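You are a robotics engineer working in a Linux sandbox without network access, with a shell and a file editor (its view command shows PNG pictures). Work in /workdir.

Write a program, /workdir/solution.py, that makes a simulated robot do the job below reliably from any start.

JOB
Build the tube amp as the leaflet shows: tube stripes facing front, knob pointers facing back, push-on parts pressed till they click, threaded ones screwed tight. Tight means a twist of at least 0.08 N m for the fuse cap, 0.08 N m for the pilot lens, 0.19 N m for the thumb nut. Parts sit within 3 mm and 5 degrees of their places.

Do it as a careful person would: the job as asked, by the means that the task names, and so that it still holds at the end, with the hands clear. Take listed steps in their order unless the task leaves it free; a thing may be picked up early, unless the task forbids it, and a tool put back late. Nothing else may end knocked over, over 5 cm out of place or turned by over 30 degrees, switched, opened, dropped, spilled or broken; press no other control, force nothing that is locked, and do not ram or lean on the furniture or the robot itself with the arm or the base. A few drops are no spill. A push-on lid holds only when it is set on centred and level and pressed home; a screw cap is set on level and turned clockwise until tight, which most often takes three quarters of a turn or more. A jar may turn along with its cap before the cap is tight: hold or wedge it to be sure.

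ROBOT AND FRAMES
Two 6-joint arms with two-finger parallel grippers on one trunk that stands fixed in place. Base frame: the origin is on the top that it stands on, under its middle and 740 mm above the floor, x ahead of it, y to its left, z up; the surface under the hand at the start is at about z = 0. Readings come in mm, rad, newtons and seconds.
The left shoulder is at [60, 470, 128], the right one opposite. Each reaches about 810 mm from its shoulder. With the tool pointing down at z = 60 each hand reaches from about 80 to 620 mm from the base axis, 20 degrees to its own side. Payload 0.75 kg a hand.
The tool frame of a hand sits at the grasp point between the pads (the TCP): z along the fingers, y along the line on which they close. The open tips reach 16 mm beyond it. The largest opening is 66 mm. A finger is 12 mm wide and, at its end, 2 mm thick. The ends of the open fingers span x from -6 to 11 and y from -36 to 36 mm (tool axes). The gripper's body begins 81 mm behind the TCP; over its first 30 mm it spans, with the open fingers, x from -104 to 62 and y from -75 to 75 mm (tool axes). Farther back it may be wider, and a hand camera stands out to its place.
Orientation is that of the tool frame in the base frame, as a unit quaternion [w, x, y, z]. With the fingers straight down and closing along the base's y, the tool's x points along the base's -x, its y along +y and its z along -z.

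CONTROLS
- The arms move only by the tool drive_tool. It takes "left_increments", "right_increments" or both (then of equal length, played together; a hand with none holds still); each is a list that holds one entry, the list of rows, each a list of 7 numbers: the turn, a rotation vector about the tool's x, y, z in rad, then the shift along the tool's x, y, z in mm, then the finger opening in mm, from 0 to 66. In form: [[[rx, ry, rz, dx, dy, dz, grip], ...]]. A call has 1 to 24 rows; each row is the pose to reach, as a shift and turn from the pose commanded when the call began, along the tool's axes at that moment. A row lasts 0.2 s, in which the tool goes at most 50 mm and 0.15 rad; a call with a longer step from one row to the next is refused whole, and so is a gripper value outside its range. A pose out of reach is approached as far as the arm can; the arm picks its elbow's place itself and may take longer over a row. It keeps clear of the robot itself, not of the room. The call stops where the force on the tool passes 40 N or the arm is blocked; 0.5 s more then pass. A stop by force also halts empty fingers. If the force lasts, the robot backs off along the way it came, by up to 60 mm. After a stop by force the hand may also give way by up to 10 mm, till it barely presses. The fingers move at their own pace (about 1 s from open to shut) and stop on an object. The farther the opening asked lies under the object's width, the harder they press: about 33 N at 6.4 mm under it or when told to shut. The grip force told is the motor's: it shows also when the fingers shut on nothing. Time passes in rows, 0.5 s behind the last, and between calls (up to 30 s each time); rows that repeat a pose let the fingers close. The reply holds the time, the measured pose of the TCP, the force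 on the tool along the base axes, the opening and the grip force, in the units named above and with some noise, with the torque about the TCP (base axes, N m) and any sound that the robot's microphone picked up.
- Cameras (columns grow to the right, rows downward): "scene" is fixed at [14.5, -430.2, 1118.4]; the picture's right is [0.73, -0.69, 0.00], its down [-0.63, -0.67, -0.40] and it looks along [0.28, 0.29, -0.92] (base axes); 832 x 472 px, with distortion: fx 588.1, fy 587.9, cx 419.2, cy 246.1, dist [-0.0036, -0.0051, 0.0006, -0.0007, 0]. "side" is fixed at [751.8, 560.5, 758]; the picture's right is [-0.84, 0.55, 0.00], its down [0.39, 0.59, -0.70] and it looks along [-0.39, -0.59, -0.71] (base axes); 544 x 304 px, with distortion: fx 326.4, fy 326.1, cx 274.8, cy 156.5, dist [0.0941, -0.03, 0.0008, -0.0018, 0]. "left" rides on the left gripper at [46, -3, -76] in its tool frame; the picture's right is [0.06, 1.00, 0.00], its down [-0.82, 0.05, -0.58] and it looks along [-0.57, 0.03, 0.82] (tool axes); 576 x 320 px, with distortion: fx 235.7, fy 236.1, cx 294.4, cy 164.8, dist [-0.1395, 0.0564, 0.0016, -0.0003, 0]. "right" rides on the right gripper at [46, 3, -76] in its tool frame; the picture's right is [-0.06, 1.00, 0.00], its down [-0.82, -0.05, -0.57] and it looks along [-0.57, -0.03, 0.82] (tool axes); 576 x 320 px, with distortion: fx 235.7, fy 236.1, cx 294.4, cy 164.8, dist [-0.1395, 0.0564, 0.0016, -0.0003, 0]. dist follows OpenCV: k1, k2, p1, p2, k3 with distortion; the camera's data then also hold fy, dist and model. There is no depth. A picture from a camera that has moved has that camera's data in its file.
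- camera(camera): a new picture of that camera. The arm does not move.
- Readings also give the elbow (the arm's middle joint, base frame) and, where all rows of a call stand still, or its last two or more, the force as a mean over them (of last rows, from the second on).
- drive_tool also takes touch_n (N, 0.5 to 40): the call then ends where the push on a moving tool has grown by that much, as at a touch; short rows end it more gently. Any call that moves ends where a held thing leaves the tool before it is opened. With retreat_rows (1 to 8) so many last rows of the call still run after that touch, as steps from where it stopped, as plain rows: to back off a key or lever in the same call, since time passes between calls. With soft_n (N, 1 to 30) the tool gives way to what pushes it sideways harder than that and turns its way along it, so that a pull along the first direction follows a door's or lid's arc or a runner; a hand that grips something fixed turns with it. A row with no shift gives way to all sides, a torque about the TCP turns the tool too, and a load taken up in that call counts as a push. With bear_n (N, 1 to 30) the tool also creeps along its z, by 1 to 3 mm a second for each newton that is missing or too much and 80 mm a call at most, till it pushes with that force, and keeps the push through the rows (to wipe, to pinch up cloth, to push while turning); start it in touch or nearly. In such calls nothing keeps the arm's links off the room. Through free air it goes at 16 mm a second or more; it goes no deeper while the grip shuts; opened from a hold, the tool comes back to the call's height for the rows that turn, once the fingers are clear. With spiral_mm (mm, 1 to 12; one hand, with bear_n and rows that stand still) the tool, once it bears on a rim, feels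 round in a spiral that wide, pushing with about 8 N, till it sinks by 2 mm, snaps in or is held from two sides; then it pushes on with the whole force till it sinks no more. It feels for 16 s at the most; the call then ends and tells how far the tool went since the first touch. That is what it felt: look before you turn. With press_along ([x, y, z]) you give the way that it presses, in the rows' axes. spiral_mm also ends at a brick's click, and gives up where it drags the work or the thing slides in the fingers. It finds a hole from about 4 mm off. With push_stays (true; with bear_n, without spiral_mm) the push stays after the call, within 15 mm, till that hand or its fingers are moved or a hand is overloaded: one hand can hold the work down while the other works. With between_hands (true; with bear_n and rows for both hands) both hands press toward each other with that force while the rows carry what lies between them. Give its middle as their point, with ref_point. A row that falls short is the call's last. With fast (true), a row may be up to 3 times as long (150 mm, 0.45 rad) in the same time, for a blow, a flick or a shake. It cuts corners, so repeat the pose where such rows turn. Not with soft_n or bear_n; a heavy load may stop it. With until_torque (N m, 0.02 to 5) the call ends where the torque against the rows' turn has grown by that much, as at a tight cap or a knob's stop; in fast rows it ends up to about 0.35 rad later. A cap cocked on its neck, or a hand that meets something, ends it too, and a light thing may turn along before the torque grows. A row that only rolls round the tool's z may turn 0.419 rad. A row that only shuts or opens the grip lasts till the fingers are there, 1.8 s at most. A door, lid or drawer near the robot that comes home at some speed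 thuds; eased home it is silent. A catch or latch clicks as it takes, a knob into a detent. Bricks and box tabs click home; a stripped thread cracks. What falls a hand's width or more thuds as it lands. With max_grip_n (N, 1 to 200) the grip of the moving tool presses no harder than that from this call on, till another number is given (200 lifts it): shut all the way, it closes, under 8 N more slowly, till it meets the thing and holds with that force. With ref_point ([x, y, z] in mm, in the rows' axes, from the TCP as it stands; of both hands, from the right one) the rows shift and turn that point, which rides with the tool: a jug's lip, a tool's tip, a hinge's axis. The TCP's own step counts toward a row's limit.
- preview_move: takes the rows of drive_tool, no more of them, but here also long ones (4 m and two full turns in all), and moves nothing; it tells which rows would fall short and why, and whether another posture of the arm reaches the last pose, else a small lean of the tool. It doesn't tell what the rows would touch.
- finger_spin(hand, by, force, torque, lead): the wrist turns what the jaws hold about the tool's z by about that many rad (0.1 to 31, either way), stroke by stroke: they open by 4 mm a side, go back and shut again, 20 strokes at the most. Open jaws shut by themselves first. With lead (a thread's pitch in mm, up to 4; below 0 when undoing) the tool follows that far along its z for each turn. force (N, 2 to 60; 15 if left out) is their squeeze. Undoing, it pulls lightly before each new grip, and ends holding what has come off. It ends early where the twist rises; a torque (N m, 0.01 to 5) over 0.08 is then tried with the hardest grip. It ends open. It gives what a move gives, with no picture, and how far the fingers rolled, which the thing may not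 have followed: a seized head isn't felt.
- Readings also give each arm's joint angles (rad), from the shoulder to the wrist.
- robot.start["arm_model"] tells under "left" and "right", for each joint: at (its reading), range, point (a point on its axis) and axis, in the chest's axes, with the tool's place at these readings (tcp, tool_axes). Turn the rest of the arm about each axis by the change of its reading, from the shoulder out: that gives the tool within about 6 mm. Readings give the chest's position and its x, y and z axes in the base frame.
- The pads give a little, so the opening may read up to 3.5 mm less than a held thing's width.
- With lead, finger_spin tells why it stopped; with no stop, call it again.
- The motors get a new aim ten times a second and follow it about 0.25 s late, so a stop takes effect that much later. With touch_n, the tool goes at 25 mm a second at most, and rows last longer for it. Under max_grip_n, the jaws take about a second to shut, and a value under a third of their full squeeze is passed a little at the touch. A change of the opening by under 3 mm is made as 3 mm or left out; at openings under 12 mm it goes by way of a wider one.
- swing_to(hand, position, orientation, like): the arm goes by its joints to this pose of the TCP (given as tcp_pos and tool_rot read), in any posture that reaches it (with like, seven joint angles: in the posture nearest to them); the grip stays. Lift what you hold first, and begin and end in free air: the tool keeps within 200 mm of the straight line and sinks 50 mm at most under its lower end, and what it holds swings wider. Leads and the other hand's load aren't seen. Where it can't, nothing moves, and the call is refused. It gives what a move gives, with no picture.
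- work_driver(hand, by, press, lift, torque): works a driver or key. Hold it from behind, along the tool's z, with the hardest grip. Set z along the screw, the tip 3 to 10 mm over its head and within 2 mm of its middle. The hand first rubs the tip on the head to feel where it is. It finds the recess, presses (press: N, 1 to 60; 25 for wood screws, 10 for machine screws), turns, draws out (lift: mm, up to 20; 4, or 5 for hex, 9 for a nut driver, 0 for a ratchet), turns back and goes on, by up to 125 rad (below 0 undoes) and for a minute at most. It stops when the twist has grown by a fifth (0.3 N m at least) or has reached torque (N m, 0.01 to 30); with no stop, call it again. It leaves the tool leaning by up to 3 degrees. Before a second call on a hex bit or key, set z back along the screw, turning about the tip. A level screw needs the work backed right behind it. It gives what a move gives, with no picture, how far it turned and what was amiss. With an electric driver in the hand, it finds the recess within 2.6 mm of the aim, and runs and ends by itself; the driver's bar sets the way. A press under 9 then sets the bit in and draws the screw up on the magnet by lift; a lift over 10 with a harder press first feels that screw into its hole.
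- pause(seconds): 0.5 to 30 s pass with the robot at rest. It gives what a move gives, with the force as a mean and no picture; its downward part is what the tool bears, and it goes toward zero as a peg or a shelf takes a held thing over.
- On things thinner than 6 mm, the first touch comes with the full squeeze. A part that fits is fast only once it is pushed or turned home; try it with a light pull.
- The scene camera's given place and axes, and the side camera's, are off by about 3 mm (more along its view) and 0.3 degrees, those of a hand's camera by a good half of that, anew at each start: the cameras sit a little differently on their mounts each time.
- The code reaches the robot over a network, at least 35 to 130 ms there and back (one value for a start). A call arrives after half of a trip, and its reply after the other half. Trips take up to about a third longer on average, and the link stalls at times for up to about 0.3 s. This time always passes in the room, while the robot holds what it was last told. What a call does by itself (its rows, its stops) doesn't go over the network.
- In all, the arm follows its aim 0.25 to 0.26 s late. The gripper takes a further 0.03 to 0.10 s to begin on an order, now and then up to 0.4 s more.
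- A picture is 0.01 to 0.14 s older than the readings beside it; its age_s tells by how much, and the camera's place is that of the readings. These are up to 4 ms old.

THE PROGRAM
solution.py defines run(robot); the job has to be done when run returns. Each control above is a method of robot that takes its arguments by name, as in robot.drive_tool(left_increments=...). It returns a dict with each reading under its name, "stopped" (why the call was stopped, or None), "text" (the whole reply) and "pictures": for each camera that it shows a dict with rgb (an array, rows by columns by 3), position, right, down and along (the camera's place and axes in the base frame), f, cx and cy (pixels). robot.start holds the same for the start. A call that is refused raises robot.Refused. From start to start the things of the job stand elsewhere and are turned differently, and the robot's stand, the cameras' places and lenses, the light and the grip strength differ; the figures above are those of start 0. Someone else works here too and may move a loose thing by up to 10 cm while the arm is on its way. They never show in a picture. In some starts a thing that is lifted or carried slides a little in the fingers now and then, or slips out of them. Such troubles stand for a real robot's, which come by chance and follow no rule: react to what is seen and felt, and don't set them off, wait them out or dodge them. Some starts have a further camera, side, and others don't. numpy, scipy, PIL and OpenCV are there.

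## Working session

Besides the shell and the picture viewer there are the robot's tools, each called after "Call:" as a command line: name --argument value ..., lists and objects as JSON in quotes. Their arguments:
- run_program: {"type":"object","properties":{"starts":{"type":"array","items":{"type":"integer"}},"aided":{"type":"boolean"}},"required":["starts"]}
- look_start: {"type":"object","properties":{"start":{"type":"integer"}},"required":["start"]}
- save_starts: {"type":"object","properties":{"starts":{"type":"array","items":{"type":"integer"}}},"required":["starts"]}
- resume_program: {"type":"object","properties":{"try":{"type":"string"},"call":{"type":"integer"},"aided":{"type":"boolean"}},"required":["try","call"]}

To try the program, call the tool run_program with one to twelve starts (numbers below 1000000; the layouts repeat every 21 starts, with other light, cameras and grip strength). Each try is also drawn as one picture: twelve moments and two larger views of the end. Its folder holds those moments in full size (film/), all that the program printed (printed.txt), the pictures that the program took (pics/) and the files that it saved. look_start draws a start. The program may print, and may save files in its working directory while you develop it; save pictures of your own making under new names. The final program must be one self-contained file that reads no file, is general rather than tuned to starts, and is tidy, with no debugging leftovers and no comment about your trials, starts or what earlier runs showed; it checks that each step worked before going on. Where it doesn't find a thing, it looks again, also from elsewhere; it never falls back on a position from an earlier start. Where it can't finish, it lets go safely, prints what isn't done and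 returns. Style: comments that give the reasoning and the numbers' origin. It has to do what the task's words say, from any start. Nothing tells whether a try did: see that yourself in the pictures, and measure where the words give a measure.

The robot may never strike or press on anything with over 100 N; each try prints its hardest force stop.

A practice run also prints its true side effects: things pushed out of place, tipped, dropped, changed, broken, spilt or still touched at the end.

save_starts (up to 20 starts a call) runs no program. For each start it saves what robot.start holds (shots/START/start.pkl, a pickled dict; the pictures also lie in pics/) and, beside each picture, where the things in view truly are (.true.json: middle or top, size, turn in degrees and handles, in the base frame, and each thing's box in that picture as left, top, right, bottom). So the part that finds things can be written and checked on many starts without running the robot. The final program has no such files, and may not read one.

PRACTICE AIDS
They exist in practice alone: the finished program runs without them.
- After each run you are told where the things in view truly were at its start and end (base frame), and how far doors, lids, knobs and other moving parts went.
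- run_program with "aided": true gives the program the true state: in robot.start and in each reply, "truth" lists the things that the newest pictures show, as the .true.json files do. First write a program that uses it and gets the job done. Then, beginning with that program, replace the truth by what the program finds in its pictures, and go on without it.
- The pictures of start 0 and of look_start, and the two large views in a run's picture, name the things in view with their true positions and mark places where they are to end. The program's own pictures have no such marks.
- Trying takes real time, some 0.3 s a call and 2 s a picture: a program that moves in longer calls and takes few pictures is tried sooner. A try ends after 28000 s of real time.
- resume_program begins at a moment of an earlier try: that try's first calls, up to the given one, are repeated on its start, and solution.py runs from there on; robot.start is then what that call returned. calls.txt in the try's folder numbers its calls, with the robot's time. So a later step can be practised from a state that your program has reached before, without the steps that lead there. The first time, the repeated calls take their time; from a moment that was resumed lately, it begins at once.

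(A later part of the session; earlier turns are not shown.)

```bash
cd /workdir && cat src/f_cell.py
```

```text
# ------------------------------------------------------------------------------------------------
# The work cell: what stands where, and ways through it
# ------------------------------------------------------------------------------------------------

TABLE = box((-150, 900), (-900, 900), (-100, 0))
# The stretch of table that the arms can work on.
FIELD_X, FIELD_Y = (80, 580), (-580, 505)
HALVES = ((10, FIELD_Y[1]), (FIELD_Y[0], -10))  # the left arm's share of it and the right arm's
TALLEST = 110  # no loose part is higher: a tube in its ring reaches 103


def rod(start, end, radius):
    middle = aligned(pose(np.add(start, end) / 2), np.subtract(end, start))
    return Solid(middle, np.array([radius, radius, norm(np.subtract(end, start)) / 2]), True)


class Cell:
    def __init__(self, robot):
        self.robot, self.ear = robot, Ear()
        self.arms = [Arm(robot, side, self.ear) for side in ("left", "right")]
        self.random = np.random.default_rng(1)
        # The trunk is a pole that rises from the origin and leans back by 0.3; each arm stands on a foot under its shoulder.
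        # All are taken as wide as the robot itself keeps its arms off them.
        self.furniture = [TABLE, cylinder(0, 0, (0, 90), 55), rod((0, 0, 0), (-240, 0, 800), 52)]
        self.furniture += [cylinder(*arm.shoulder[:2], zs, radius) for arm in self.arms for zs, radius in (((0, 90), 120), ((0, 130), 92))]
        self.chassis = Stand(CHASSIS, [CHASSIS_BODY, *CHASSIS_FITTINGS])
        self.boards = [Stand(TUBE_BOARD, [BOARD_BODY, *TUBE_BOARD_FITTINGS]), Stand(KNOB_BOARD, [BOARD_BODY, *KNOB_BOARD_FITTINGS])]
        self.leaflet = Stand(LEAFLET, [LEAFLET_BODY])
        self.seats, self.parts = chassis_seats(self.chassis), []
        self.unseen = [box(FIELD_X, FIELD_Y, (0, STUD_TOP)), box((480, 700), (-660, -170), (0, 300))]  # may hold things not yet found
        self.last_seen = {}  # by kind, where a missing part last was
        self.mistakes = []  # kind and place of what looked like a part only from afar

    def things(self, but=()):
        """The solids of all that stands on the table."""
        return [solid for thing in [self.chassis, *self.boards, self.leaflet, *self.parts] if thing not in but for solid in thing.solids()]

    def loose_solids(self, but=()):
        return [solid for part in self.parts if not part.seat and part not in but for solid in part.solids()]

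    def solids(self, arm, but=()):
        """All that this arm must keep clear of."""
        other = self.other(arm)
        joints = [place_of(frame) for frame in joint_frames(other.shoulder, other.joints)]
        links = [rod(joints[1], joints[2], 50), rod(joints[2], joints[4], 50), box((-105, 65), (-78, 78), (-230, TIP)).moved(other.tool)]
        return self.furniture + links + self.things([*but, arm.part])

    def gaps(self, arm, joints, opening, solids, load=None):
        """The least gap between the solids and the arm, its hand and its load (spheres in tool axes)."""
        spheres = hand_spheres(opening) if load is None else np.vstack([hand_spheres(opening), load])
        links, radii = arm_spheres(arm.shoulder, joints)
        return np.minimum(clearance(solids, apply(arm.tool_at(joints), spheres[:, :3]), spheres[:, 3]),
                          clearance(solids, links[..., 4:, :], radii[4:]))

    def route(self, arm, goal):
        """Joint angles, a row apart, on a free way to the goal. Ways grow from both ends, first upward and then
        at random, till two of them can be joined."""
        ends, solids = np.array([arm.joints, goal]), self.solids(arm)
        opening, load = (arm.width, arm.part.load) if arm.part else (max(arm.opening, arm.width), None)
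        outline = BODY_SPHERES[:, :3] if load is None else np.vstack([BODY_SPHERES, load])[:, :3]
        end_gaps = [(group, self.gaps(arm, ends, opening, group, load)) for group in (solids, self.unseen)]

        def leg(start, end):
            """Steps that move no part of the hand by much more than 12 mm."""
            points = apply(arm.tool_at(np.linspace(start, end, 13)), np.vstack([outline, TIP * Z]))
            return np.linspace(start, end, int(norm(np.diff(points, axis=0), axis=-1).max()) + 2)[1:]

        def free(start, end, boldness):
            """The hand strays some 10 mm from a fast path; near the ends it may be as close to things as it is there."""
            path = leg(start, end)
            allowance = 0.2 * (1 - boldness) * norm(place_of(arm.tool_at(path))[:, None] - place_of(arm.tool_at(ends)), axis=-1) - 1.5
            return all(np.all(self.gaps(arm, path, opening, group, load) >= np.minimum((gaps + allowance).min(1), 20 - 10 * boldness))
                       for group, gaps in end_gaps)

        def raised(joints, height):
            """The tool that much higher, or if that is out of reach, the wrist drawn in with its angles kept."""
            out = arm.joints_for(shift(z=height) @ arm.tool_at(joints))
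            if joint_slack(out) > 0 and np.abs(out - joints).max() < 0.8:
                return out
            return np.clip(joints + height / 400 * np.array([0, -1, 0, 0, np.cos(joints[3]), 0]), JOINT_LOW, JOINT_HIGH)

        def stops():
            trees = [[[end]] for end in ends]
            if free(*ends, 0):
                return ends
            for n in range(400):
                tree, others, boldness = trees[n % 2], trees[1 - n % 2], min(n / 150, 1)
                if n < 8:
                    way, stop = tree[-1], raised(tree[-1][-1], 45)
                else:
                    way = tree[self.random.integers(len(tree))]
                    stop = raised(way[-1], self.random.uniform(0, 80)) + self.random.normal(0, self.random.uniform(0.02, 0.4), 6)
                if joint_slack(stop) >= 0 and free(way[-1], stop, boldness):
                    tree.append(way + [stop])
                    for other in sorted(others, key=lambda other: norm(other[-1] - stop))[:4]:
                        if free(stop, other[-1], boldness):
                            return (tree[-1] + other[::-1])[::1 - 2 * (n % 2)]
            raise Trouble(f"no free way for the {arm.side} arm")

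        way = stops()
        path = np.vstack([leg(start, end) for start, end in zip(way, way[1:])])
        # Three steps make a row in the open, one near things.
        row = np.cumsum(1 / np.clip(self.gaps(arm, path, opening, solids, load) // 8, 1, 3) + 1e-6).astype(int)
        return path[np.r_[np.diff(row, prepend=0)[:-1] > 0, True]]

    def travel(self, arm, joints):
        stopped = arm.follow(self.route(arm, joints), rest=1)
        if stopped:
            raise Trouble(f"the {arm.side} arm was stopped on its way: {stopped}")

    def other(self, arm):
        return self.arms[1 - self.arms.index(arm)]

    def park(self, arm):
        """Beside its own foot an arm is out of the other's way and out of the scene camera's view of the table."""
        joints = arm.joints_for(shift(200, np.sign(arm.shoulder[1]) * 560, 300) @ HAND_DOWN)
        if np.abs(joints - arm.joints).max() > 0.15:
            self.travel(arm, joints)

    def viewpoints(self, arm, targets, distances, tilts, count=150):
        """Free postures that aim the hand's camera at one of the targets, from a distance and at an angle from
        straight above within these bounds. Gives their joint angles and camera poses."""
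        n, random = 8000, self.random
        about = turn(Z, random.uniform(0, 2 * np.pi, n))
        cameras = about @ turn(Y, rad(random.uniform(*tilts, n))) @ turn(Z, random.uniform(0, 2 * np.pi, n)) @ HAND_DOWN
        aim = cameras[:, :3, :3] @ unit(np.array([0, -0.25, 1]))  # the fingers cover part of the picture's lower half
        cameras[:, :3, 3] = random.choice(np.reshape(targets, (-1, 3)), n) - aim * random.uniform(*distances, (n, 1))
        joints = arm.joints_for(cameras @ inv(arm.mount))
        keep = np.flatnonzero(joint_slack(joints) > 0.03)[:3 * count]
        if len(keep):
            keep = keep[self.gaps(arm, joints[keep], arm.opening, self.solids(arm) + self.unseen) >= 18][:count]
        return joints[keep], cameras[keep]

    def look_from_best(self, arm, joints, merits):
        """Takes a picture from the posture of the highest merit, less a little for the way there."""
        for i in np.argsort(0.1 * np.abs(joints - arm.joints).max(1) - merits)[:8]:
            try:
                self.travel(arm, joints[i])
                return self.look(arm)
            except Trouble:
                continue
        raise Trouble(f"the {arm.side} arm finds no place to look from")

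    def look(self, arm):
        """A picture by the hand's camera. Where it shows the chassis, that tells the arm's errors and
        how far the chassis has slid: a Kalman update of both."""
        view, chassis = arm.picture(), self.chassis
        if arm.part:
            arm.part.move(arm.tool @ arm.part.hold)

        def seen_through_errors():
            """The twist of the chassis that the picture would show for each error and each slide."""
            lever = carried(place_of(chassis.frame) - place_of(arm.tool @ arm.mount))
            return np.hstack([-lever @ arm.error_slopes(), np.eye(6)]), lever

        slopes, lever = seen_through_errors()
        doubt, unmodelled = block_diag(arm.doubt, chassis.doubt), lever @ VIEW_ERROR @ lever.T
        prior = slopes @ doubt @ slopes.T + unmodelled
        found = fit(view, CHASSIS, chassis.frame, 2 * prior, self.things()[1:])
        # Right fits hit 60 to 90 percent of the marks, wrong ones under 40.
        view.tracked = found is not None and found.hits >= 40 and found.share >= 0.5
        if view.tracked:
            seen, noise = found.alone(chassis.frame, 2 * prior)
            noise += unmodelled + spread((0.25, 0.25, 0.05), 0.15)  # a model error, as for all things
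            seen, errors, frame, change = inv(view.frame) @ nudged(chassis.frame, seen), arm.errors, chassis.frame, np.zeros(24)
            for _ in range(2):
                slopes, _ = seen_through_errors()
                gain = doubt @ slopes.T @ inv(slopes @ doubt @ slopes.T + noise)
                change = gain @ (twist_between(chassis.frame, arm.tool @ arm.mount @ seen) + slopes @ change)
                arm.errors, chassis.frame = errors + change[:18], nudged(frame, change[18:])
            doubt = (np.eye(24) - gain @ slopes) @ doubt
            arm.doubt, chassis.doubt = doubt[:18, :18], doubt[18:, 18:]
            arm.locate(view)
            for part in self.parts:
                if part is arm.part:
                    part.move(arm.tool @ part.hold)
                elif part.seat:
                    part.move(chassis.frame @ inv(frame) @ part.frame)
        return view

    def slid(self):
        """Allows for the chassis having slid a little under a push."""
        self.chassis.doubt = self.chassis.doubt + spread((0, 0, 0.15), (0.4, 0.4, 0))

    def calibrate(self, arm):
        """Looks at the chassis from the postures that tell most about the arm's errors. Gives the views."""
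        targets = apply(self.chassis.frame, grid((-120, 120), (-70, 40), 10).reshape(-1, 3) + PLATE * Z)
        joints, _ = self.viewpoints(arm, targets, (170, 300), (0, 50))
        views = []
        while sum(view.tracked for view in views) < 7:  # after seven the next view is foreseen within 0.5 mm
            if len(views) > 14:
                raise Trouble(f"the {arm.side} camera does not make out the chassis")
            news = [np.linalg.slogdet(np.eye(6) + inv(4 * VIEW_ERROR) @ slopes @ arm.doubt @ slopes.T)[1]
                    for slopes in map(arm.error_slopes, joints)]
            views.append(self.look_from_best(arm, joints, 0.4 * np.array(news)))
            joints = joints[np.abs(joints - arm.joints).max(1) > 0.15]
        return views

    def survey(self, arm, xs, ys, times=3):
        """Takes pictures till the table within these bounds has been seen so many times from near, as far as the arm can."""
        def sighted(camera):
            """Marks the points that lie in the picture's upper part or between the fingers."""
            x, y, z = np.moveaxis((points - camera[..., None, :3, 3]) @ camera[..., :3, :3], -1, 0)
            steep = camera[..., None, 2, 3] > 0.62 * np.sqrt(x * x + y * y + z * z)
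            return steep & (z < 380) & (y > -0.62 * z) & (np.abs(x) < 1.1 * z) & ((y < -0.12 * z) | (y < 0.6 * z) & (np.abs(x) < 0.25 * z))

        points = self.places(xs, ys)[::5, ::5].reshape(-1, 3)
        points = points[clearance(self.obstacles(self.parts), points[:, None] + 10 * Z, 0) > 0]
        joints, cameras = self.viewpoints(arm, points, (210, 310), (0, 35), 300)
        sights, views = sighted(cameras), []
        wanted = times * sights.any(0).astype(float)
        while len(views) < 5 * times and len(joints) and (wanted > 0).mean() > 0.04:
            merits = (sights * wanted ** 2).sum(1)
            views.append(self.look_from_best(arm, joints, 3 * merits / merits.max()))
            wanted = np.maximum(wanted - sighted(views[-1].frame), 0)
            fresh = norm(place_of(cameras) - views[-1].eye, axis=1) > 70
            joints, cameras, sights = joints[fresh], cameras[fresh], sights[fresh]
        return views

    def scene_views(self):
        for arm in self.arms:
            self.park(arm)
        return [View(self.ear.listen(self.robot.camera(camera="scene"))["pictures"]["scene"], "scene")]

    def get_to_know(self):
        """Finds chassis and boards in the scene camera's picture, learns the arms' errors and finds the parts."""
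        scene = self.scene_views()
        self.chassis.search(scene, (180, 480), (-200, 120))
        self.chassis.doubt = np.zeros((6, 6))  # it defines the world till it is touched
        self.boards[0].search(scene, (240, 440), (140, 360))
        self.boards[1].search(scene, (240, 440), (-480, -280))
        self.unseen[0] = box(FIELD_X, FIELD_Y, (0, TALLEST))
        views = []
        for arm, ys in zip(self.arms, HALVES):
            fresh = self.calibrate(arm) + self.survey(arm, FIELD_X, ys)
            self.park(arm)
            for view in fresh:
                arm.locate(view)
            views += fresh
        self.leaflet.search([view for view in views if view.eye[1] < -150], (460, 580), (-480, -340), (-16, 17))
        self.find_parts(KINDS.values(), views, FIELD_X, FIELD_Y)
        self.unseen = []
        lens = KINDS["pilot lens"]  # if it hides its dome, the fuse cap may have been taken for it
        if not all(self.inspect(part) for part in list(self.parts) if part.kind is lens):
            self.look_for(lens)

    def follow_stands(self):
        """Finds out by the scene camera whether someone has moved the chassis or a board, with all that is on it."""
        scene = self.scene_views()
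        for stand in (self.chassis, *self.boards):
            (x, y, _), yaw, moved = place_of(stand.frame), np.degrees(yaw_of(stand.frame)), Stand(stand.shape, stand.body)
            stayed = moved.search(scene, (x - 4, x + 4), (y - 4, y + 4), (yaw, yaw + 1))
            if moved.search(scene, (x - 112, x + 112), (y - 112, y + 112), (yaw - 40, yaw + 41)) > 1.3 * stayed:
                for part in self.parts:
                    if stand.covers(part.core):
                        part.move(moved.frame @ inv(stand.frame) @ part.frame)
                stand.frame, stand.doubt = moved.frame, moved.doubt

    def missing(self, kind):
        return kind.count - sum(part.kind is kind for part in self.parts)

    def look_for(self, kind):
        """Surveys the table till no part of this kind is missing: first round the place where one was last seen."""
        areas, place = [(FIELD_X, FIELD_Y)], self.last_seen.pop(kind, None)
        if place is not None:  # it may have been moved by 100 mm, or have rolled
            areas.insert(0, (np.clip(place[0] + [-130, 130], *FIELD_X), np.clip(place[1] + [-130, 130], *FIELD_Y)))
        for xs, ys in areas:
            if not self.missing(kind):
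                return
            views, known = [], self.unseen
            self.unseen = known + [box(xs, ys, (0, TALLEST))]
            try:
                for arm, half in zip(self.arms, HALVES):
                    if np.ptp(np.clip(ys, *half)) > 10:
                        self.park(self.other(arm))
                        views += self.survey(arm, xs, np.clip(ys, *half))
            finally:
                self.unseen = known
            for _ in range(2 if xs is not FIELD_X else 4):
                for part in self.find_parts([kind], views, xs, ys) if self.missing(kind) else ():
                    self.inspect(part)

    def places(self, xs, ys):
        """A grid of the places within these bounds on which something may rest."""
        places = grid(xs, ys, 4)
        for stand in (*self.boards, self.chassis):
            places[stand.covers(places), 2] = 2 * stand.body[0].half[2]
        return places

    def rings(self, kind):
        """The seats in which the boards hold parts of this kind."""
        tubes, knobs = self.boards
        rings = {"small tube": (tubes, SMALL_RINGS, 10.5, 6), "power tube": (tubes, BIG_RINGS, 10, 14), "rectifier": (tubes, BIG_RINGS, 10, 14),
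                 "fuse cap": (knobs, [FUSE_RING], 8.7, 21), "pilot lens": (knobs, [LENS_RING], 9, 7), "guard": (knobs, [(0, -60)], 20, 0)}
        board, places, height, depth = rings.get(kind.name, (None, [], 0, 0))
        return [Seat(kind, board, shift(*at, height), (depth,) * (depth > 0), 2) for at in places]

    def sockets(self, kind):
        """All seats in which a loose part of this kind may stand."""
        return self.rings(kind) + [seat for seat in self.seats if seat.kind is kind and not seat.fast]

    def obstacles(self, but=()):
        """The solids in which no part can be: all but the tops that it may rest on."""
        fittings = [solid for board in self.boards for solid in board.solids()[1:]]
        return self.furniture[1:] + fittings + self.things([*but, *self.boards])

    def find_parts(self, kinds, views, xs, ys):
        """Adds the parts of these kinds that are missing from the list, as far as the views show them within the bounds. Gives them."""
        for stand in (*self.boards, self.leaflet):
            for view in views:
                if norm(view.eye - place_of(stand.frame)) < 450:
                    stand.refine(view, self.things([stand]))
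        places, known = self.places(xs, ys), len(self.parts)
        weights = view_weights(views, places + 15 * Z, self.things())

        def plausibility(kind, frame):
            """Parts are laid out on their board, and what has proved a mistake is tried again only for want of anything better."""
            core = apply(frame, [kind.core * Z])[0]
            astray = self.boards[kind.board].solids()[0].distance(core) > 130
            return 0.75 ** astray * 0.6 ** sum(kind is mistaken and norm(place - core) < 15 for mistaken, place in self.mistakes)

        for kind in filter(self.missing, kinds):
            homes = [seat for seat in self.sockets(kind) if seat.part or seat not in self.seats]
            found = seek(kind, views, places, weights, self.furniture + self.things(), homes, [seat.frame for seat in homes], self.random)
            for score, frame in sorted(((score * plausibility(kind, frame), frame) for score, frame in found), key=lambda find: -find[0]):
                if self.missing(kind) and score > 0.25 and kind.fits_among(self.loose_solids(), frame, 5):
                    self.parts.append(Part(kind, frame))
        return self.parts[known:]

    def look_closely(self, arm, part, earlier):
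        """A picture of the part from near, from another side than the earlier ones and so that its ends and mark show."""
        joints, cameras = self.viewpoints(arm, part.core, (125, 190), (0, 66))
        eyes, others = place_of(cameras), [solid for solid in self.things([part]) if solid.half.min() > 5]

        def shown(points, cameras):
            hidden = [np.any([solid.hides(points, eye, 3) for solid in others], 0) for eye in place_of(cameras)]
            return arm.would_show(cameras, points) & ~np.array(hidden, bool).reshape(len(cameras), len(points))

        def mark_shown(cameras):
            """For each camera and each spin of the part: how squarely the mark would show, from 0 to 1."""
            frames = part.frame @ turn(Z, rad(np.arange(0, 360, 15)))
            middles = apply(frames, [part.kind.shape.mark[:, :3].mean(0)])[:, 0]
            square = np.clip(3 * part.kind.shape.facing_mark(apply(inv(frames), place_of(cameras))).T - 1.1, 0, 1)
            return square * shown(middles, cameras) * (middles[:, 2] > part.core[2] - 45)

        sights = unit(eyes - part.core)
        apart = np.min([angle_between(sights, view.eye - part.core) for view in earlier] + [np.full(len(eyes), rad(55))], 0)
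        slant = np.abs(np.sin(2 * angle_between(sights, axis_of(part.frame))))
        whole = shown(apply(part.frame, np.r_[part.kind.spheres[:, :3], [part.kind.core * Z]]), cameras).mean(1)
        merits = 2 * apart + slant + 4 * whole - norm(eyes - part.core, axis=1) / 150
        if isinstance(part.shape, Marked):
            merits += 3 * mark_shown(cameras)[:, 0]
        elif part.kind.marked:
            searched = mark_shown(np.reshape([view.frame for view in earlier], (-1, 4, 4))).max(0, initial=0)
            merits += 10 * np.maximum(mark_shown(cameras) - searched, 0).mean(1)
        return self.look_from_best(arm, joints, merits)

    def nearest_arm(self, point):
        return min(self.arms, key=lambda arm: norm(point - arm.shoulder))

    def examine(self, part, views):
        """Finds the part's pose in close views. Gives its likeness plus the share of its edges that are hit, by how much
        it beats every quite different pose, and how clearly its mark shows."""
        kind, others = part.kind, self.things([part])
        places = self.places(*(part.core[:2, None] + [-8, 8]))
        # A loose neighbour that seems to be in its way may itself be wrongly placed.
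        solids = [TABLE] + self.things([other for other in self.parts if not kind.fits_among(other.solids(), part.frame, 3)])
        found = seek(kind, views, places, view_weights(views, places + 15 * Z, others), solids, self.sockets(kind), [part.frame], self.random)
        score, frame = found[0]
        rival = max([other for other, way in found if axis_of(way) @ axis_of(frame) < 0.5], default=0)
        part.frame, part.doubt = frame, spread(4, 2)
        share, mark = part.match(views, others)
        return score + share, score - rival, mark

    def inspect(self, part):
        """Takes close pictures till the part's pose is beyond doubt. Says whether it is there, and else drops it from the list."""
        arm = self.nearest_arm(part.core)
        self.park(self.other(arm))
        views = [self.look_closely(arm, part, [])]
        while len(views) < (7 if part.kind.marked else 5):
            views.append(self.look_closely(arm, part, views))
            score, lead, mark = self.examine(part, views)
            clear = lead > 0.05 and mark > CLEAR_MARK + 0.05 or len(views) > 3 and mark > CLEAR_MARK
            if clear and score > part.kind.clutter + 0.15 or len(views) > 2 and score < 0.8:
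                break
        if mark < CLEAR_MARK:
            part.shape = part.kind.shape
        if score < part.kind.clutter:
            self.mistakes.append((part.kind, part.core))
        if self.is_twin(part, views, score):
            return False
        if score < part.kind.clutter:
            self.unseen += part.solids() if score > 0.85 else []  # something may be there all the same
            self.lose(part)
            return False
        part.straighten()
        part.sure = part.checked = True
        return True

    def read_mark(self, part):
        """Takes close pictures of a seated part till its mark shows. Gives how far that is turned from its place, or None."""
        arm, views = self.nearest_arm(part.core), []
        self.park(self.other(arm))
        while len(views) < 4:
            views.append(self.look_closely(arm, part, views))
            expected, part.frame, part.doubt = part.frame, part.seat.frame, spread(0.7, 0.7)
            if part.match(views, self.things([part]))[1] > CLEAR_MARK and len(views) > 1:
                return yaw_of(inv(part.seat.frame) @ part.frame)
            if not part.oriented:
                part.frame, part.shape = expected, Marked(part.kind.shape)
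        return None

    def is_twin(self, part, views, score):
        """Whether the close views show the part's twin rather than itself. If so, the two change names in the list."""
        kind = KINDS.get(part.kind.twin)
        listed = [other for other in self.parts if other.kind is kind]
        if not kind or part.sure or any(other.sure for other in listed):
            return False
        twin, rest = part.taken_for(kind), [other for other in self.parts if other not in (part, *listed)]
        self.parts[self.parts.index(part)] = twin
        twin.sure = self.examine(twin, views)[0] > max(score, kind.clutter)
        self.parts = rest + ([twin] + [other.taken_for(part.kind) for other in listed] if twin.sure else [part] + listed)
        return twin.sure

    def lose(self, part):
        self.parts.remove(part)
        self.last_seen[part.kind], part.seat = part.core, None
```

```bash
cd /workdir && cat src/i_job.py
```

```text
# ------------------------------------------------------------------------------------------------
# The job
# ------------------------------------------------------------------------------------------------

TRIES = 7  # for each step


class Job(Fitter):
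    def __init__(self, robot):
        super().__init__(robot)
        self.seats = self.cell.seats

    def loose_part(self, seat):
        """The part that stands loose in the seat, or else the one of its kind that is easiest to take."""
        loose = [part for part in self.cell.parts if part.kind is seat.kind and part.seat in (None, seat)]
        if not loose:
            raise Trouble(f"no {seat.kind.name} is to be seen")
        return min(loose, key=lambda part: (not seat.holds(part.frame), self.planner.ease(part, part.frame)))

    def confirm(self, part):
        if not self.cell.inspect(part):
            raise Trouble(f"a {part.kind.name} is not where it seemed to be")

    def plan_with_care(self, part, seat):
        """Plans a move, and anew as long as the hand would come near other parts that haven't been looked at closely."""
        hand = hand_spheres(part.kind.opening)
        while True:
            move = self.planner.plan(part, seat)
            centres = apply(part.frame @ move.grasp, hand[:, :3])
            near = [other for other in self.cell.parts
                    if not other.checked and not other.seat and clearance(other.solids(), centres, hand[:, 3]) < 15]
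            if not near:
                return move
            for other in near:
                self.confirm(other)

    def bring(self, seat):
        """Brings a part to the seat, by way of other places if need be, and holds it there. Gives the last move."""
        part = self.loose_part(seat)
        for _ in range(6):
            self.confirm(part)
            if self.planner.ease(part, part.frame) > 5.5:  # no grasp at all, or only such as have failed
                self.push_free(part)
                continue
            move = self.plan_with_care(part, seat)
            self.pick(part, move)
            self.set_in(part, move)
            if move.seat is seat:
                seat.part, part.seat = part, seat
                return move
            self.open_and_rise(move.arm, part)
            part.loosen(4, 3)
        raise Trouble(f"the {part.kind.name} does not come to its place")

    def check_seated(self, seat, arm):
        """Looks at the part that the hand has just let go of. Gives how high it is above home, or None if it doesn't show."""
        part = seat.part
        self.cell.slid()
        view, offset = self.cell.look(arm), inv(seat.frame) @ part.frame
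        part.frame = seat.frame @ shift(z=np.clip(offset[2, 3], 0, seat.play)) @ turn(Z, yaw_of(offset))
        part.doubt = np.zeros((6, 6))
        if not self.sight(part, view, (0.5, 0.5, 3), (0.4, 0.4, 1.5), part.frame):
            return None
        return place_of(part.frame - seat.frame)[2]

    def push_on(self, seat):
        move = self.bring(seat)
        arm, part = move.arm, seat.part
        # The guard only lies on its posts; all else clicks, some parts already while they are set in.
        clicked = self.cell.ear.clicks > 0 or seat.play and self.press(arm, seat.frame @ move.spin @ inv(part.hold), place_of(part.hold))
        self.open_and_rise(arm, part)
        height = self.check_seated(seat, arm)
        if seat.play and not clicked and height is not None:
            arm, clicked = self.press_on_top(part)
            height = self.check_seated(seat, arm)
        if not clicked and (seat.play or height is None or height > 2.5):
            raise Trouble(f"the {part.kind.name} has not gone home")
        # Nothing sets a part straight in its socket, nor does it turn once it has clicked: it must come out again.
        if part.kind.marked and abs(self.cell.read_mark(part) or 0) > rad(4):
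            raise Trouble(f"the {part.kind.name} faces the wrong way")

    def screw_in(self, seat):
        if not seat.filled:
            move = self.bring(seat)
            self.stroke(move.arm, seat.part, move.stroke, TIGHT_TWIST)  # till the thread has caught, the part would lean when let go
            self.open_and_rise(move.arm, seat.part)
        part = seat.part
        for _ in range(45):  # a nut takes 38 rad, and far from the arm a stroke is short
            offset = inv(seat.frame) @ part.frame
            part.frame = seat.frame @ shift(z=np.clip(offset[2, 3], 0, seat.play)) @ turn(Z, yaw_of(offset))
            move = self.planner.plan_stroke(part)
            self.grip(part, move)
            seated = self.stroke(move.arm, part, move.stroke, SEATED_TWIST)
            # A stop takes the load off, so that a second, slow twist starts from nothing and proves the tightness.
            tight = seated and self.stroke(move.arm, part, 0.6, TIGHT_TWIST, 0.04)
            self.open_and_rise(move.arm, part)
            self.cell.slid()
            if tight:
                height = self.check_seated(seat, move.arm)
                if height is None or height < 2.5:
                    return
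                # Tight while still high: the thread is crossed.
                self.grip(part, move)
                self.stroke(move.arm, part, -1.5, 1)
                self.open_and_rise(move.arm, part)
        raise Trouble(f"the {part.kind.name} does not get tight")

    def fill(self, seat):
        (self.screw_in if seat.torque else self.push_on)(seat)
        seat.part.frame, seat.fast = seat.frame, True

    def empty_hands(self):
        """Puts back what a hand holds, unless it stands in its seat or is gone."""
        for arm in self.cell.arms:
            part = arm.part
            if part:
                arm.relax()
                part.move(arm.tool @ part.hold)
            if part and arm.width < part.kind.width - 8:
                arm.part = part.hold = None
                self.cell.lose(part)
            elif part:
                if not part.seat:
                    self.lift_clear(arm)
                    self.set_in(part, part.way_back)
                self.open_and_rise(arm, part)

    def recover(self, seat):
        """After a trouble: frees the hands and makes sure of where things are."""
        cell = self.cell
        self.planner.snags += [arm.tool for arm in cell.arms]
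        self.empty_hands()
        cell.follow_stands()
        for part in cell.parts:
            part.checked = False
        if cell.ear.clicks < 0:  # a pop without a snap: the nearest push-on part has been levered out
            cell.ear.clicks, fast = 0, [other for other in self.seats[::-1] if other.fast and other.play and not other.torque]
            if fast:
                self.press_on_top(min(fast, key=lambda other: norm(place_of(other.frame - seat.frame)[:2])).part)
            cell.ear.clicks = 0
        part = seat.part
        if seat.filled:
            part.seat = None
            if cell.inspect(part) and seat.torque and seat.holds(part.frame) and axis_of(part.frame)[2] > np.cos(rad(8)):
                part.seat = seat  # its thread has caught
        for kind in KINDS.values():
            if cell.missing(kind) and (kind is seat.kind or kind in cell.last_seen):
                cell.look_for(kind)

    def persist(self, step, remedy):
        """Tries a step, with the remedy before each further try. Says whether it worked."""
        for attempt in range(TRIES):
            try:
                if attempt:
                    remedy()
                step()
                return True
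            except (Trouble, self.cell.robot.Refused) as trouble:
                print(f"Trouble: {trouble}.")
        return False

    def build(self):
        if not self.persist(self.cell.get_to_know, self.empty_hands):
            raise Trouble("the things are not found")
        for seat in self.seats:
            self.cell.ear.clicks, self.planner.snags = 0, []
            # A part that is in its seat, though not proved fast, doesn't stand in the way of the next steps.
            if not self.persist(lambda: self.fill(seat), lambda: self.recover(seat)) and not seat.filled:
                raise Trouble(f"the {seat.kind.name} can't be fitted")
            self.empty_hands()

    def withdraw(self):
        """Lets go and takes the arms away, as far as that can be done."""
        try:
            self.empty_hands()
        except (Trouble, self.cell.robot.Refused):
            for arm in self.cell.arms:
                if arm.part:
                    arm.glide(shift(z=-60) @ arm.tool, step=4, touch_n=8)
                    self.open_and_rise(arm, arm.part)
        for arm in self.cell.arms:
            self.cell.park(arm)


def run(robot):
    job = Job(robot)
    for stage in (job.build, job.withdraw):
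        try:
            stage()
        except (Trouble, robot.Refused) as trouble:
            print(f"Stopped: {trouble}.")
    left = [seat.kind.name for seat in job.seats if not seat.fast]
    print("Not done: " + ", ".join(left) if left else "The amp is built.")
```

```bash
cd /workdir && cat src/e_things.py
```

```text
# ------------------------------------------------------------------------------------------------
# Things: finding them in pictures and keeping track of them
# ------------------------------------------------------------------------------------------------

MODEL_ERROR = spread(0.3, 0.15)  # edges are never quite where a model has them
SIZE_ERROR = 0.015  # blur makes dark things look smaller and light ones larger, and so misleads on their distance
FAINT_MARK, CLEAR_MARK = 0.35, 0.6  # seen from in front a mark scores 0.65 to 0.8; seen from the side it scores less and misleads


def grid(xs, ys, step):
    """Rows and columns of points on the table."""
    return np.stack(np.meshgrid(np.arange(xs[0], xs[1] + 1e-6, step), np.arange(ys[0], ys[1] + 1e-6, step), [0.0]), -1)[:, :, 0]


class Thing:
    """Something rigid, with its pose and the covariance of that pose's twist."""

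    def __init__(self, shape, body, frame=None, doubt=None):
        self.shape, self.body, self.frame, self.doubt = shape, body, frame, doubt

    def solids(self):
        return [] if self.frame is None else [solid.moved(self.frame) for solid in self.body]

    def refine(self, view, solids, view_doubt=None):
        """A Kalman update from one picture. Gives the share of the thing's marks that were hit, or None if it isn't in view."""
        lever = carried(place_of(self.frame) - view.eye)
        outer = lever @ (view.doubt if view_doubt is None else view_doubt) @ lever.T + MODEL_ERROR
        sight = np.r_[0, 0, 0, place_of(self.frame) - view.eye]
        outer += np.outer(sight, sight) * SIZE_ERROR ** 2
        prior = 2 * (self.doubt + outer)
        found = fit(view, self.shape, self.frame, prior, solids)
        if found is not None and found.share >= 0.5:
            twist, noise = found.alone(self.frame, prior)
            gain = self.doubt @ inv(self.doubt + noise + outer)
            self.frame, self.doubt = nudged(self.frame, gain @ twist), (np.eye(6) - gain) @ self.doubt
        return found and found.share


class Stand(Thing):
    """The chassis, a board or the leaflet: it stands flat on the table and may slide when it is pushed."""

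    def covers(self, points):
        """Whether these points lie over or under its body."""
        return self.solids()[0].distance(points * [1, 1, 0] + BOARD_TOP / 2 * Z) < 0

    def search(self, views, xs, ys, yaws=(0, 360)):
        """Tries every place and turn within these bounds, then the best ones more finely."""
        def best(places, yaws, blur):
            results = []
            for yaw in yaws:
                scores = evidence(views, self.shape, pose(places) @ turn(Z, yaw), np.ones((len(views), len(places))), blur)
                results.append((scores.max(), yaw, places[scores.argmax()]))
            return sorted(results, key=lambda result: -result[0])

        rough, near = best(grid(xs, ys, 8).reshape(-1, 3), rad(np.arange(*yaws, 4)), 2.0), grid((-8, 8), (-8, 8), 2).reshape(-1, 3)
        score, yaw, place = max((best(place + near, yaw + rad(np.arange(-3, 3.1)), 1.0)[0] for _, yaw, place in rough[:8]),
                                key=lambda result: result[0])
        self.frame, self.doubt = pose(place) @ turn(Z, yaw), spread((0.1, 0.1, 1.5), (6, 6, 0.4))
        return score


@dataclass(eq=False)
class Kind:
    name: str
    count: int
    board: int  # on which of the two it is laid out
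    core: float  # the height of a point deep in the part ...
    paint: str  # ... that shows this paint from every side
    sections: tuple  # its bulk as cylinders: z from, z to, radius
    rests: tuple  # the angles of its axis from the vertical at which it can lie
    grips: tuple  # where along it the fingers may take it
    width: float  # between the fingers
    clutter: float = 0.96  # the most that rings, shadows and glints score as this part in close pictures
    twin: str = ""  # what it may be taken for from afar

    def __post_init__(self):
        self.shape = SHAPES[self.name]
        self.round = isinstance(self.shape, Turned)
        self.body = [cylinder(0, 0, (low, high), radius) for low, high, radius in self.sections] if self.round else [GUARD_BODY]
        self.height = self.sections[-1][1]
        self.marked = self.round and self.shape.mark is not None
        self.size = max(self.core, self.height - self.core, self.sections[-1][2])
        # Spheres that fill it: rows of x, y, z and radius.
        if self.round:
            rows = []
            for low, high, radius in self.sections:
                small = min(radius, (high - low) / 2)
                around = np.unique((ring(0, 0, 0, radius - small, count=8)[:, :2]).round(3), axis=0)
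                rows += [(*at, z, small) for z in np.linspace(low + small, high - small, int((high - low - 1) / small)) for at in around]
            self.spheres = np.array(rows)
        else:
            self.spheres = np.array([(x, y, 4, 4) for x in np.linspace(-114, 114, 20) for y in (-19, 0, 19)])
        # The tool's poses on it, by grip and by spin about its axis. A grip is a place on the part, a lean of the
        # hand about the line on which the fingers close, and a depth between the fingers.
        places = [h * Z for h in self.grips] if self.round else [(x, 0, 4) for x in self.grips]
        ways = list(itertools.product(places, range(-150, 151, 15)))
        if self.round and self.height < 40:  # where a small part stands on its head, the tips must stay off the table
            ways += itertools.product([(self.height - 11) * Z], range(135, 226, 15))
        grips = np.array([pose(place) @ turn(Y, rad(lean)) @ HAND_DOWN @ shift(-PAD, 0, -depth) for place, lean in ways for depth in (5, 10)])
        self.opening, self.spins = self.width + 10, 36 if self.round else 2
        hand = hand_spheres(self.opening)
        grips = grips[clearance(self.body, apply(grips, hand[:, :3]), hand[:, 3]) > 2.5]
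        self.grasps = self.spun(np.arange(self.spins)) @ grips[:, None]

    def spun(self, steps):
        return turn(Z, steps * 2 * np.pi / self.spins)

    def fits_among(self, solids, frames, slack):
        """Whether a part in these poses is clear of the solids."""
        return clearance(solids, apply(frames, self.spheres[:, :3]), self.spheres[:, 3]) > -slack

    def rest_height(self, pitch):
        """How high the core is when the part rests on a flat top at this angle."""
        return max((self.core - z) * np.cos(pitch) + radius * np.sin(pitch) for low, high, radius in self.sections for z in (low, high))


# In the order of the search: what is told apart most easily comes first and then stands in the way of mistakes.
ANY_WAY = (0, 60, 90, 120, 150, 180)
KINDS = {kind.name: kind for kind in (
    Kind("shield", 3, 0, 31, "red", ((0, 62, 14.8),), (0, 90, 180), (50, 40, 30), 28.6),
    Kind("capacitor", 2, 0, 38, "blue", ((0, 76, 14),), (0, 90, 180), (64, 52, 38), 28),
    Kind("thumb nut", 2, 1, 9, "brass", ((0, 4, 7), (4, 14, 12.8)), (0, 90, 180), (9, 11), 25.6),
    Kind("guard", 1, 1, 8, "grey", ((0, 8, 118),), (0,), (-50, -25, 0, 25, 50), 46),
    Kind("rectifier", 1, 0, 56, "dark", ((0, 14, 9), (14, 34, 16), (34, 85, 14.4)), (0, 90), (62, 52, 44), 28.8),
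    Kind("power tube", 2, 0, 60, "dark", ((0, 14, 9), (14, 34, 16), (34, 93, 14.4)), (0, 90), (70, 58, 44), 28.8),
    Kind("small tube", 3, 0, 46, "grey", ((0, 7, 6), (7, 55, 10.5)), (0, 90), (38, 30), 21),
    Kind("knob", 3, 1, 11, "grey", ((0, 18, 11.5),), (0, 95, 180), (9, 12), 21.4, clutter=1.2),
    Kind("pilot lens", 1, 1, 15, "green", ((0, 7, 6), (7, 18, 11.7), (18, 24.6, 5)), ANY_WAY, (12.5,), 23.4, twin="fuse cap"),
    Kind("fuse cap", 1, 1, 28, "grey", ((0, 21.3, 3), (21.3, 35, 12.1)), ANY_WAY[1:], (28,), 24.2, twin="pilot lens"),
)}


class Part(Thing):
    def __init__(self, kind, frame):
        super().__init__(kind.shape, kind.body, frame, spread(4, 2))
        self.kind = kind
        self.sure = False  # whether close pictures have shown that it is of this kind ...
        self.checked = False  # ... and, since the last trouble, where it is
        self.hold = None  # its pose in the tool's frame while it is held
        self.seat = None  # where it has been set in on the chassis
        self.way_back = None  # the move that puts it where it was taken from

    @property
    def core(self):
        return place_of(self.frame) + self.kind.core * axis_of(self.frame)

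    @property
    def oriented(self):
        """Whether its turn about its axis is known, as far as that matters."""
        return not self.kind.marked or isinstance(self.shape, Marked)

    @property
    def load(self):
        """Its spheres in the axes of the tool that holds it."""
        return np.c_[apply(self.hold, self.kind.spheres[:, :3]), self.kind.spheres[:, 3]]

    def taken_for(self, kind):
        """A part of another kind in its place."""
        return Part(kind, self.frame @ shift(z=self.kind.core - kind.core))

    def straighten(self):
        """What stands or lies nearly straight does so exactly: the table tells that better than the pictures."""
        axis = axis_of(self.frame)
        for rest in (Z, -Z, unit(axis * [1, 1, 0])):
            if angle_between(axis, rest) < rad(4):
                self.frame = aligned(self.frame @ shift(z=self.kind.core), rest) @ shift(z=-self.kind.core)

    def move(self, frame):
        turned = np.kron(np.eye(2), frame[:3, :3] @ self.frame[:3, :3].T)
        self.frame, self.doubt = frame, turned @ self.doubt @ turned.T

    def loosen(self, degrees, mm, frame=None):
        """Allows for a turn and a shift that no picture has shown yet: about the core, or along the axes of a frame."""
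        frame = pose(self.core) if frame is None else frame
        lever = carried(place_of(self.frame - frame)) @ np.kron(np.eye(2), frame[:3, :3])
        self.doubt = self.doubt + lever @ spread(degrees, mm) @ lever.T

    def find_mark(self, views, solids):
        """Turns the pose about the part's axis till the stripe or pointer meets the pictures'. Gives how well it does, up to 1."""
        shape = self.kind.shape
        frames = self.frame @ turn(Z, rad(np.arange(0, 360, 2)))
        total, count = 0, 0.3
        for view in views:
            uv, across = view.normals(shape.mark, inv(frames) @ view.frame)
            seen = shape.facing_mark(apply(inv(frames), [view.eye])[:, 0]) > 0.3
            seen &= view.sees(apply(frames, shape.mark[:, :3]), solids).all(1)
            # Both of its edges must be there, for one alone may be a highlight's.
            total += seen * view.agreement(view.slopes(0.8), uv, across, shape.mark[:, 6]).reshape(len(frames), 2, -1).mean(2).min(1)
            count += seen
        best = np.argmax(total / count)
        if (total / count)[best] > FAINT_MARK:
            self.frame, self.shape = frames[best], Marked(shape)
            self.doubt[:3, :3] += np.outer(axis_of(self.frame), axis_of(self.frame)) * rad(3) ** 2
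        return (total / count)[best]

    def match(self, views, solids):
        """Fits the part and its mark to close views. Gives the share of its edges that are hit, and how clearly the mark shows."""
        self.shape = self.kind.shape
        share = np.median([self.refine(view, solids) or 0 for view in views])
        mark = self.find_mark(views, solids) if self.kind.marked else 1
        if isinstance(self.shape, Marked):
            for view in views:
                self.refine(view, solids)
        return share, mark


@dataclass(eq=False)
class Seat:
    """Where a part is to go: a socket of the chassis, a ring of a board, or just a place on the table."""
    kind: Kind
    stand: Stand
    spot: np.ndarray  # the part's pose in the stand's frame once it is home
    rims: tuple = ()  # how high above home it is where it has to get past an edge, from the top down
    play: float = 0.0  # how high it stays till it is pressed or screwed home
    torque: float = 0.0  # in N m, if it is screwed in
    part: Part = None
    fast: bool = False

    @property
    def depth(self):
        return max(self.rims, default=0)

    @property
    def filled(self):
        return self.part is not None and self.part.seat is self

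    @property
    def frame(self):
        return self.spot if self.stand is None else self.stand.frame @ self.spot

    def holds(self, frames):
        """Whether a part in these poses stands in it, if only loosely."""
        x, y, z = np.moveaxis(place_of(inv(self.frame) @ frames), -1, 0)
        return (np.hypot(x, y) < 6) & (z > -6) & (z < self.depth + 4) & (axis_of(frames)[..., 2] > 0.85)


def chassis_seats(chassis):
    """The leaflet's steps 2 to 9, in its order. Heights are those of the part's lower end: at home, and at each edge that it must get past."""
    rows = [("fuse cap", [FUSE_AT], 57.7, [FUSE_TOP], 4, 0.08),
            ("pilot lens", [LENS_AT], 59, [LENS_TOP], 4, 0.08),
            ("knob", KNOBS_AT, 59, [SHAFT_TOP], 1, 0),
            ("small tube", SMALL_AT, 58.5, [SMALL_TOP], 1, 0),
            ("shield", SMALL_AT, 56, [110, SMALL_TOP], 2, 0),
            ("capacitor", CLAMPS_AT, 56, [CLAMP_TOP], 1, 0),
            ("power tube", OCTALS_AT[:2], 57, [OCTAL_TOP], 1, 0),
            ("rectifier", OCTALS_AT[2:], 57, [OCTAL_TOP], 1, 0),
            ("guard", [(0, 0)], POST_TOP, [STUD_TOP], 0, 0),
            ("thumb nut", POSTS_AT, 168, [STUD_TOP], 4, 0.19)]
    return [Seat(KINDS[name], chassis, shift(*at, home), tuple(np.subtract(rims, home)), play, torque)
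            for name, places, home, rims, play, torque in rows for at in places]


def evidence(views, shape, frames, weights, blur):
    """The likeness over all views. A view counts by its weight; what few views show counts less."""
    total, count = np.zeros(len(frames)), np.full(len(frames), 0.3)
    for view, weight in zip(views, weights):
        some = weight > 0
        if some.any():
            score, share = likeness(view, shape, frames[some], blur)
            total[some] += weight[some] * share * score
            count[some] += weight[some] * share
    return total / count


def view_weights(views, points, solids):
    """How much each view tells about each point: nothing if it is hidden or far, and less from beyond 300 mm."""
    big, weights = [solid for solid in solids if solid.half.min() > 12], []
    for view in views:
        weight = np.minimum(300 / norm(points - view.eye, axis=-1), 1) ** 2
        weight[weight < 0.45] = 0
        weight[weight > 0] *= view.sees(points[weight > 0], big)
        weights.append(weight)
    return np.array(weights)


def promising(kind, views, cores, weights):
    """How promising each place for a core is: all views should show its paint there, among edges of every direction."""
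    total = 0
    for view, weight in zip(views, weights):
        slopes, scale = view.slopes(1.3).astype(np.float32), min(0.5 * kind.size, 12) * view.focal[0] / 300
        xx, xy, yy = (cv2.GaussianBlur(slopes[..., i] * slopes[..., j], (0, 0), scale) for i, j in ((0, 0), (0, 1), (1, 1)))
        corner = np.sqrt(np.maximum(xx + yy - (kind.size < 30) * np.hypot(xx - yy, 2 * xy), 0))  # a long part's edges are parallel
        painted = cv2.GaussianBlur((view.paints >> PAINTS.index(kind.paint) & 1).astype(np.float32), (0, 0), 2)
        total = total + weight * view.lookup(corner * (0.15 + painted ** 2), view.project(cores))
    return total / (weights.sum(0) + 0.5)


def seek(kind, views, places, weights, solids, sockets, guesses, random):
    """Seeks parts of a kind that rest on a grid of places or near one of the guessed poses. They are clear of the solids,
    or stand in one of the sockets. The weights are those of view_weights for the places. Gives scores and poses, the best first."""
    to_origin = shift(z=-kind.core)
    heights = np.array([kind.rest_height(pitch) for pitch in rad(kind.rests)])
    starts = [(frame @ inv(to_origin), view_weights(views, apply(frame, [kind.core * Z]), solids)[:, 0]) for frame in guesses]
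    for pitch, height, promise in zip(rad(kind.rests), heights, promising(kind, views, places + heights[:, None, None, None] * Z, weights[:, None])):
        cores = places + height * Z
        promise[promise > 0] *= clearance(solids, cores[promise > 0][:, None], 0) > 3
        promise *= promise >= 0.6 * cv2.dilate(promise, np.ones((9, 9)))  # so that one bold thing can't take all tries
        best = np.unravel_index(np.argsort(-promise, None)[:min(int(6000 / kind.size), np.count_nonzero(promise))], promise.shape)
        turns = 1 if kind.round and np.sin(pitch) < 0.01 else int(kind.size)
        frames = (pose(cores[best][:, None]) @ turn(Z, np.arange(turns) * 2 * np.pi / turns) @ turn(Y, pitch)).reshape(-1, 4, 4)
        tried = np.repeat(weights[:, best[0], best[1]], turns, 1)
        scores = evidence(views, kind.shape, frames @ to_origin, tried, 2.0)
        left = kind.fits_among(solids, frames @ to_origin, 6 if kind.round else 30)
        for _ in range(4 + 3 * kind.count):
            if left.any():
                i = np.flatnonzero(left)[scores[left].argmax()]
                starts.append((frames[i], tried[:, i]))
                left &= (norm(place_of(frames) - place_of(frames[i]), axis=1) > 12) | (axis_of(frames) @ axis_of(frames[i]) < 0)
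    if not starts:
        return []

    # Each start climbs by random steps that get smaller.
    frames, weights = (np.array(column) for column in zip(*starts))
    for step, blur in ((2.0, 2.0), (2.0, 2.0), (1.5, 2.0), (1.5, 1.3), (1.0, 1.3), (0.7, 1.0), (0.4, 1.0)):
        twists = random.normal(0, step * np.r_[np.array([0.7, 0.7, 1]) / kind.size, 1, 1, 0.7], (len(frames), 40, 6))
        # Along its length a long part looks much the same, the guard even from stripe to stripe.
        twists[:, 20:, 3:] += frames[:, None, :3, 2 * kind.round] * random.normal(0, step * kind.size / 12, (len(frames), 20, 1))
        twists[:, 0] = 0
        tried = nudged(frames[:, None], twists)
        scores = evidence(views, kind.shape, tried.reshape(-1, 4, 4) @ to_origin, np.repeat(weights.T, 40, 1), blur).reshape(-1, 40)
        scores -= ~np.any([kind.fits_among(solids, tried @ to_origin, 4)] + [seat.holds(tried @ to_origin) for seat in sockets], 0)
        frames, scores = tried[np.arange(len(frames)), scores.argmax(1)], scores.max(1)
    return [(scores[i], frames[i] @ to_origin) for i in np.argsort(-scores)]
```

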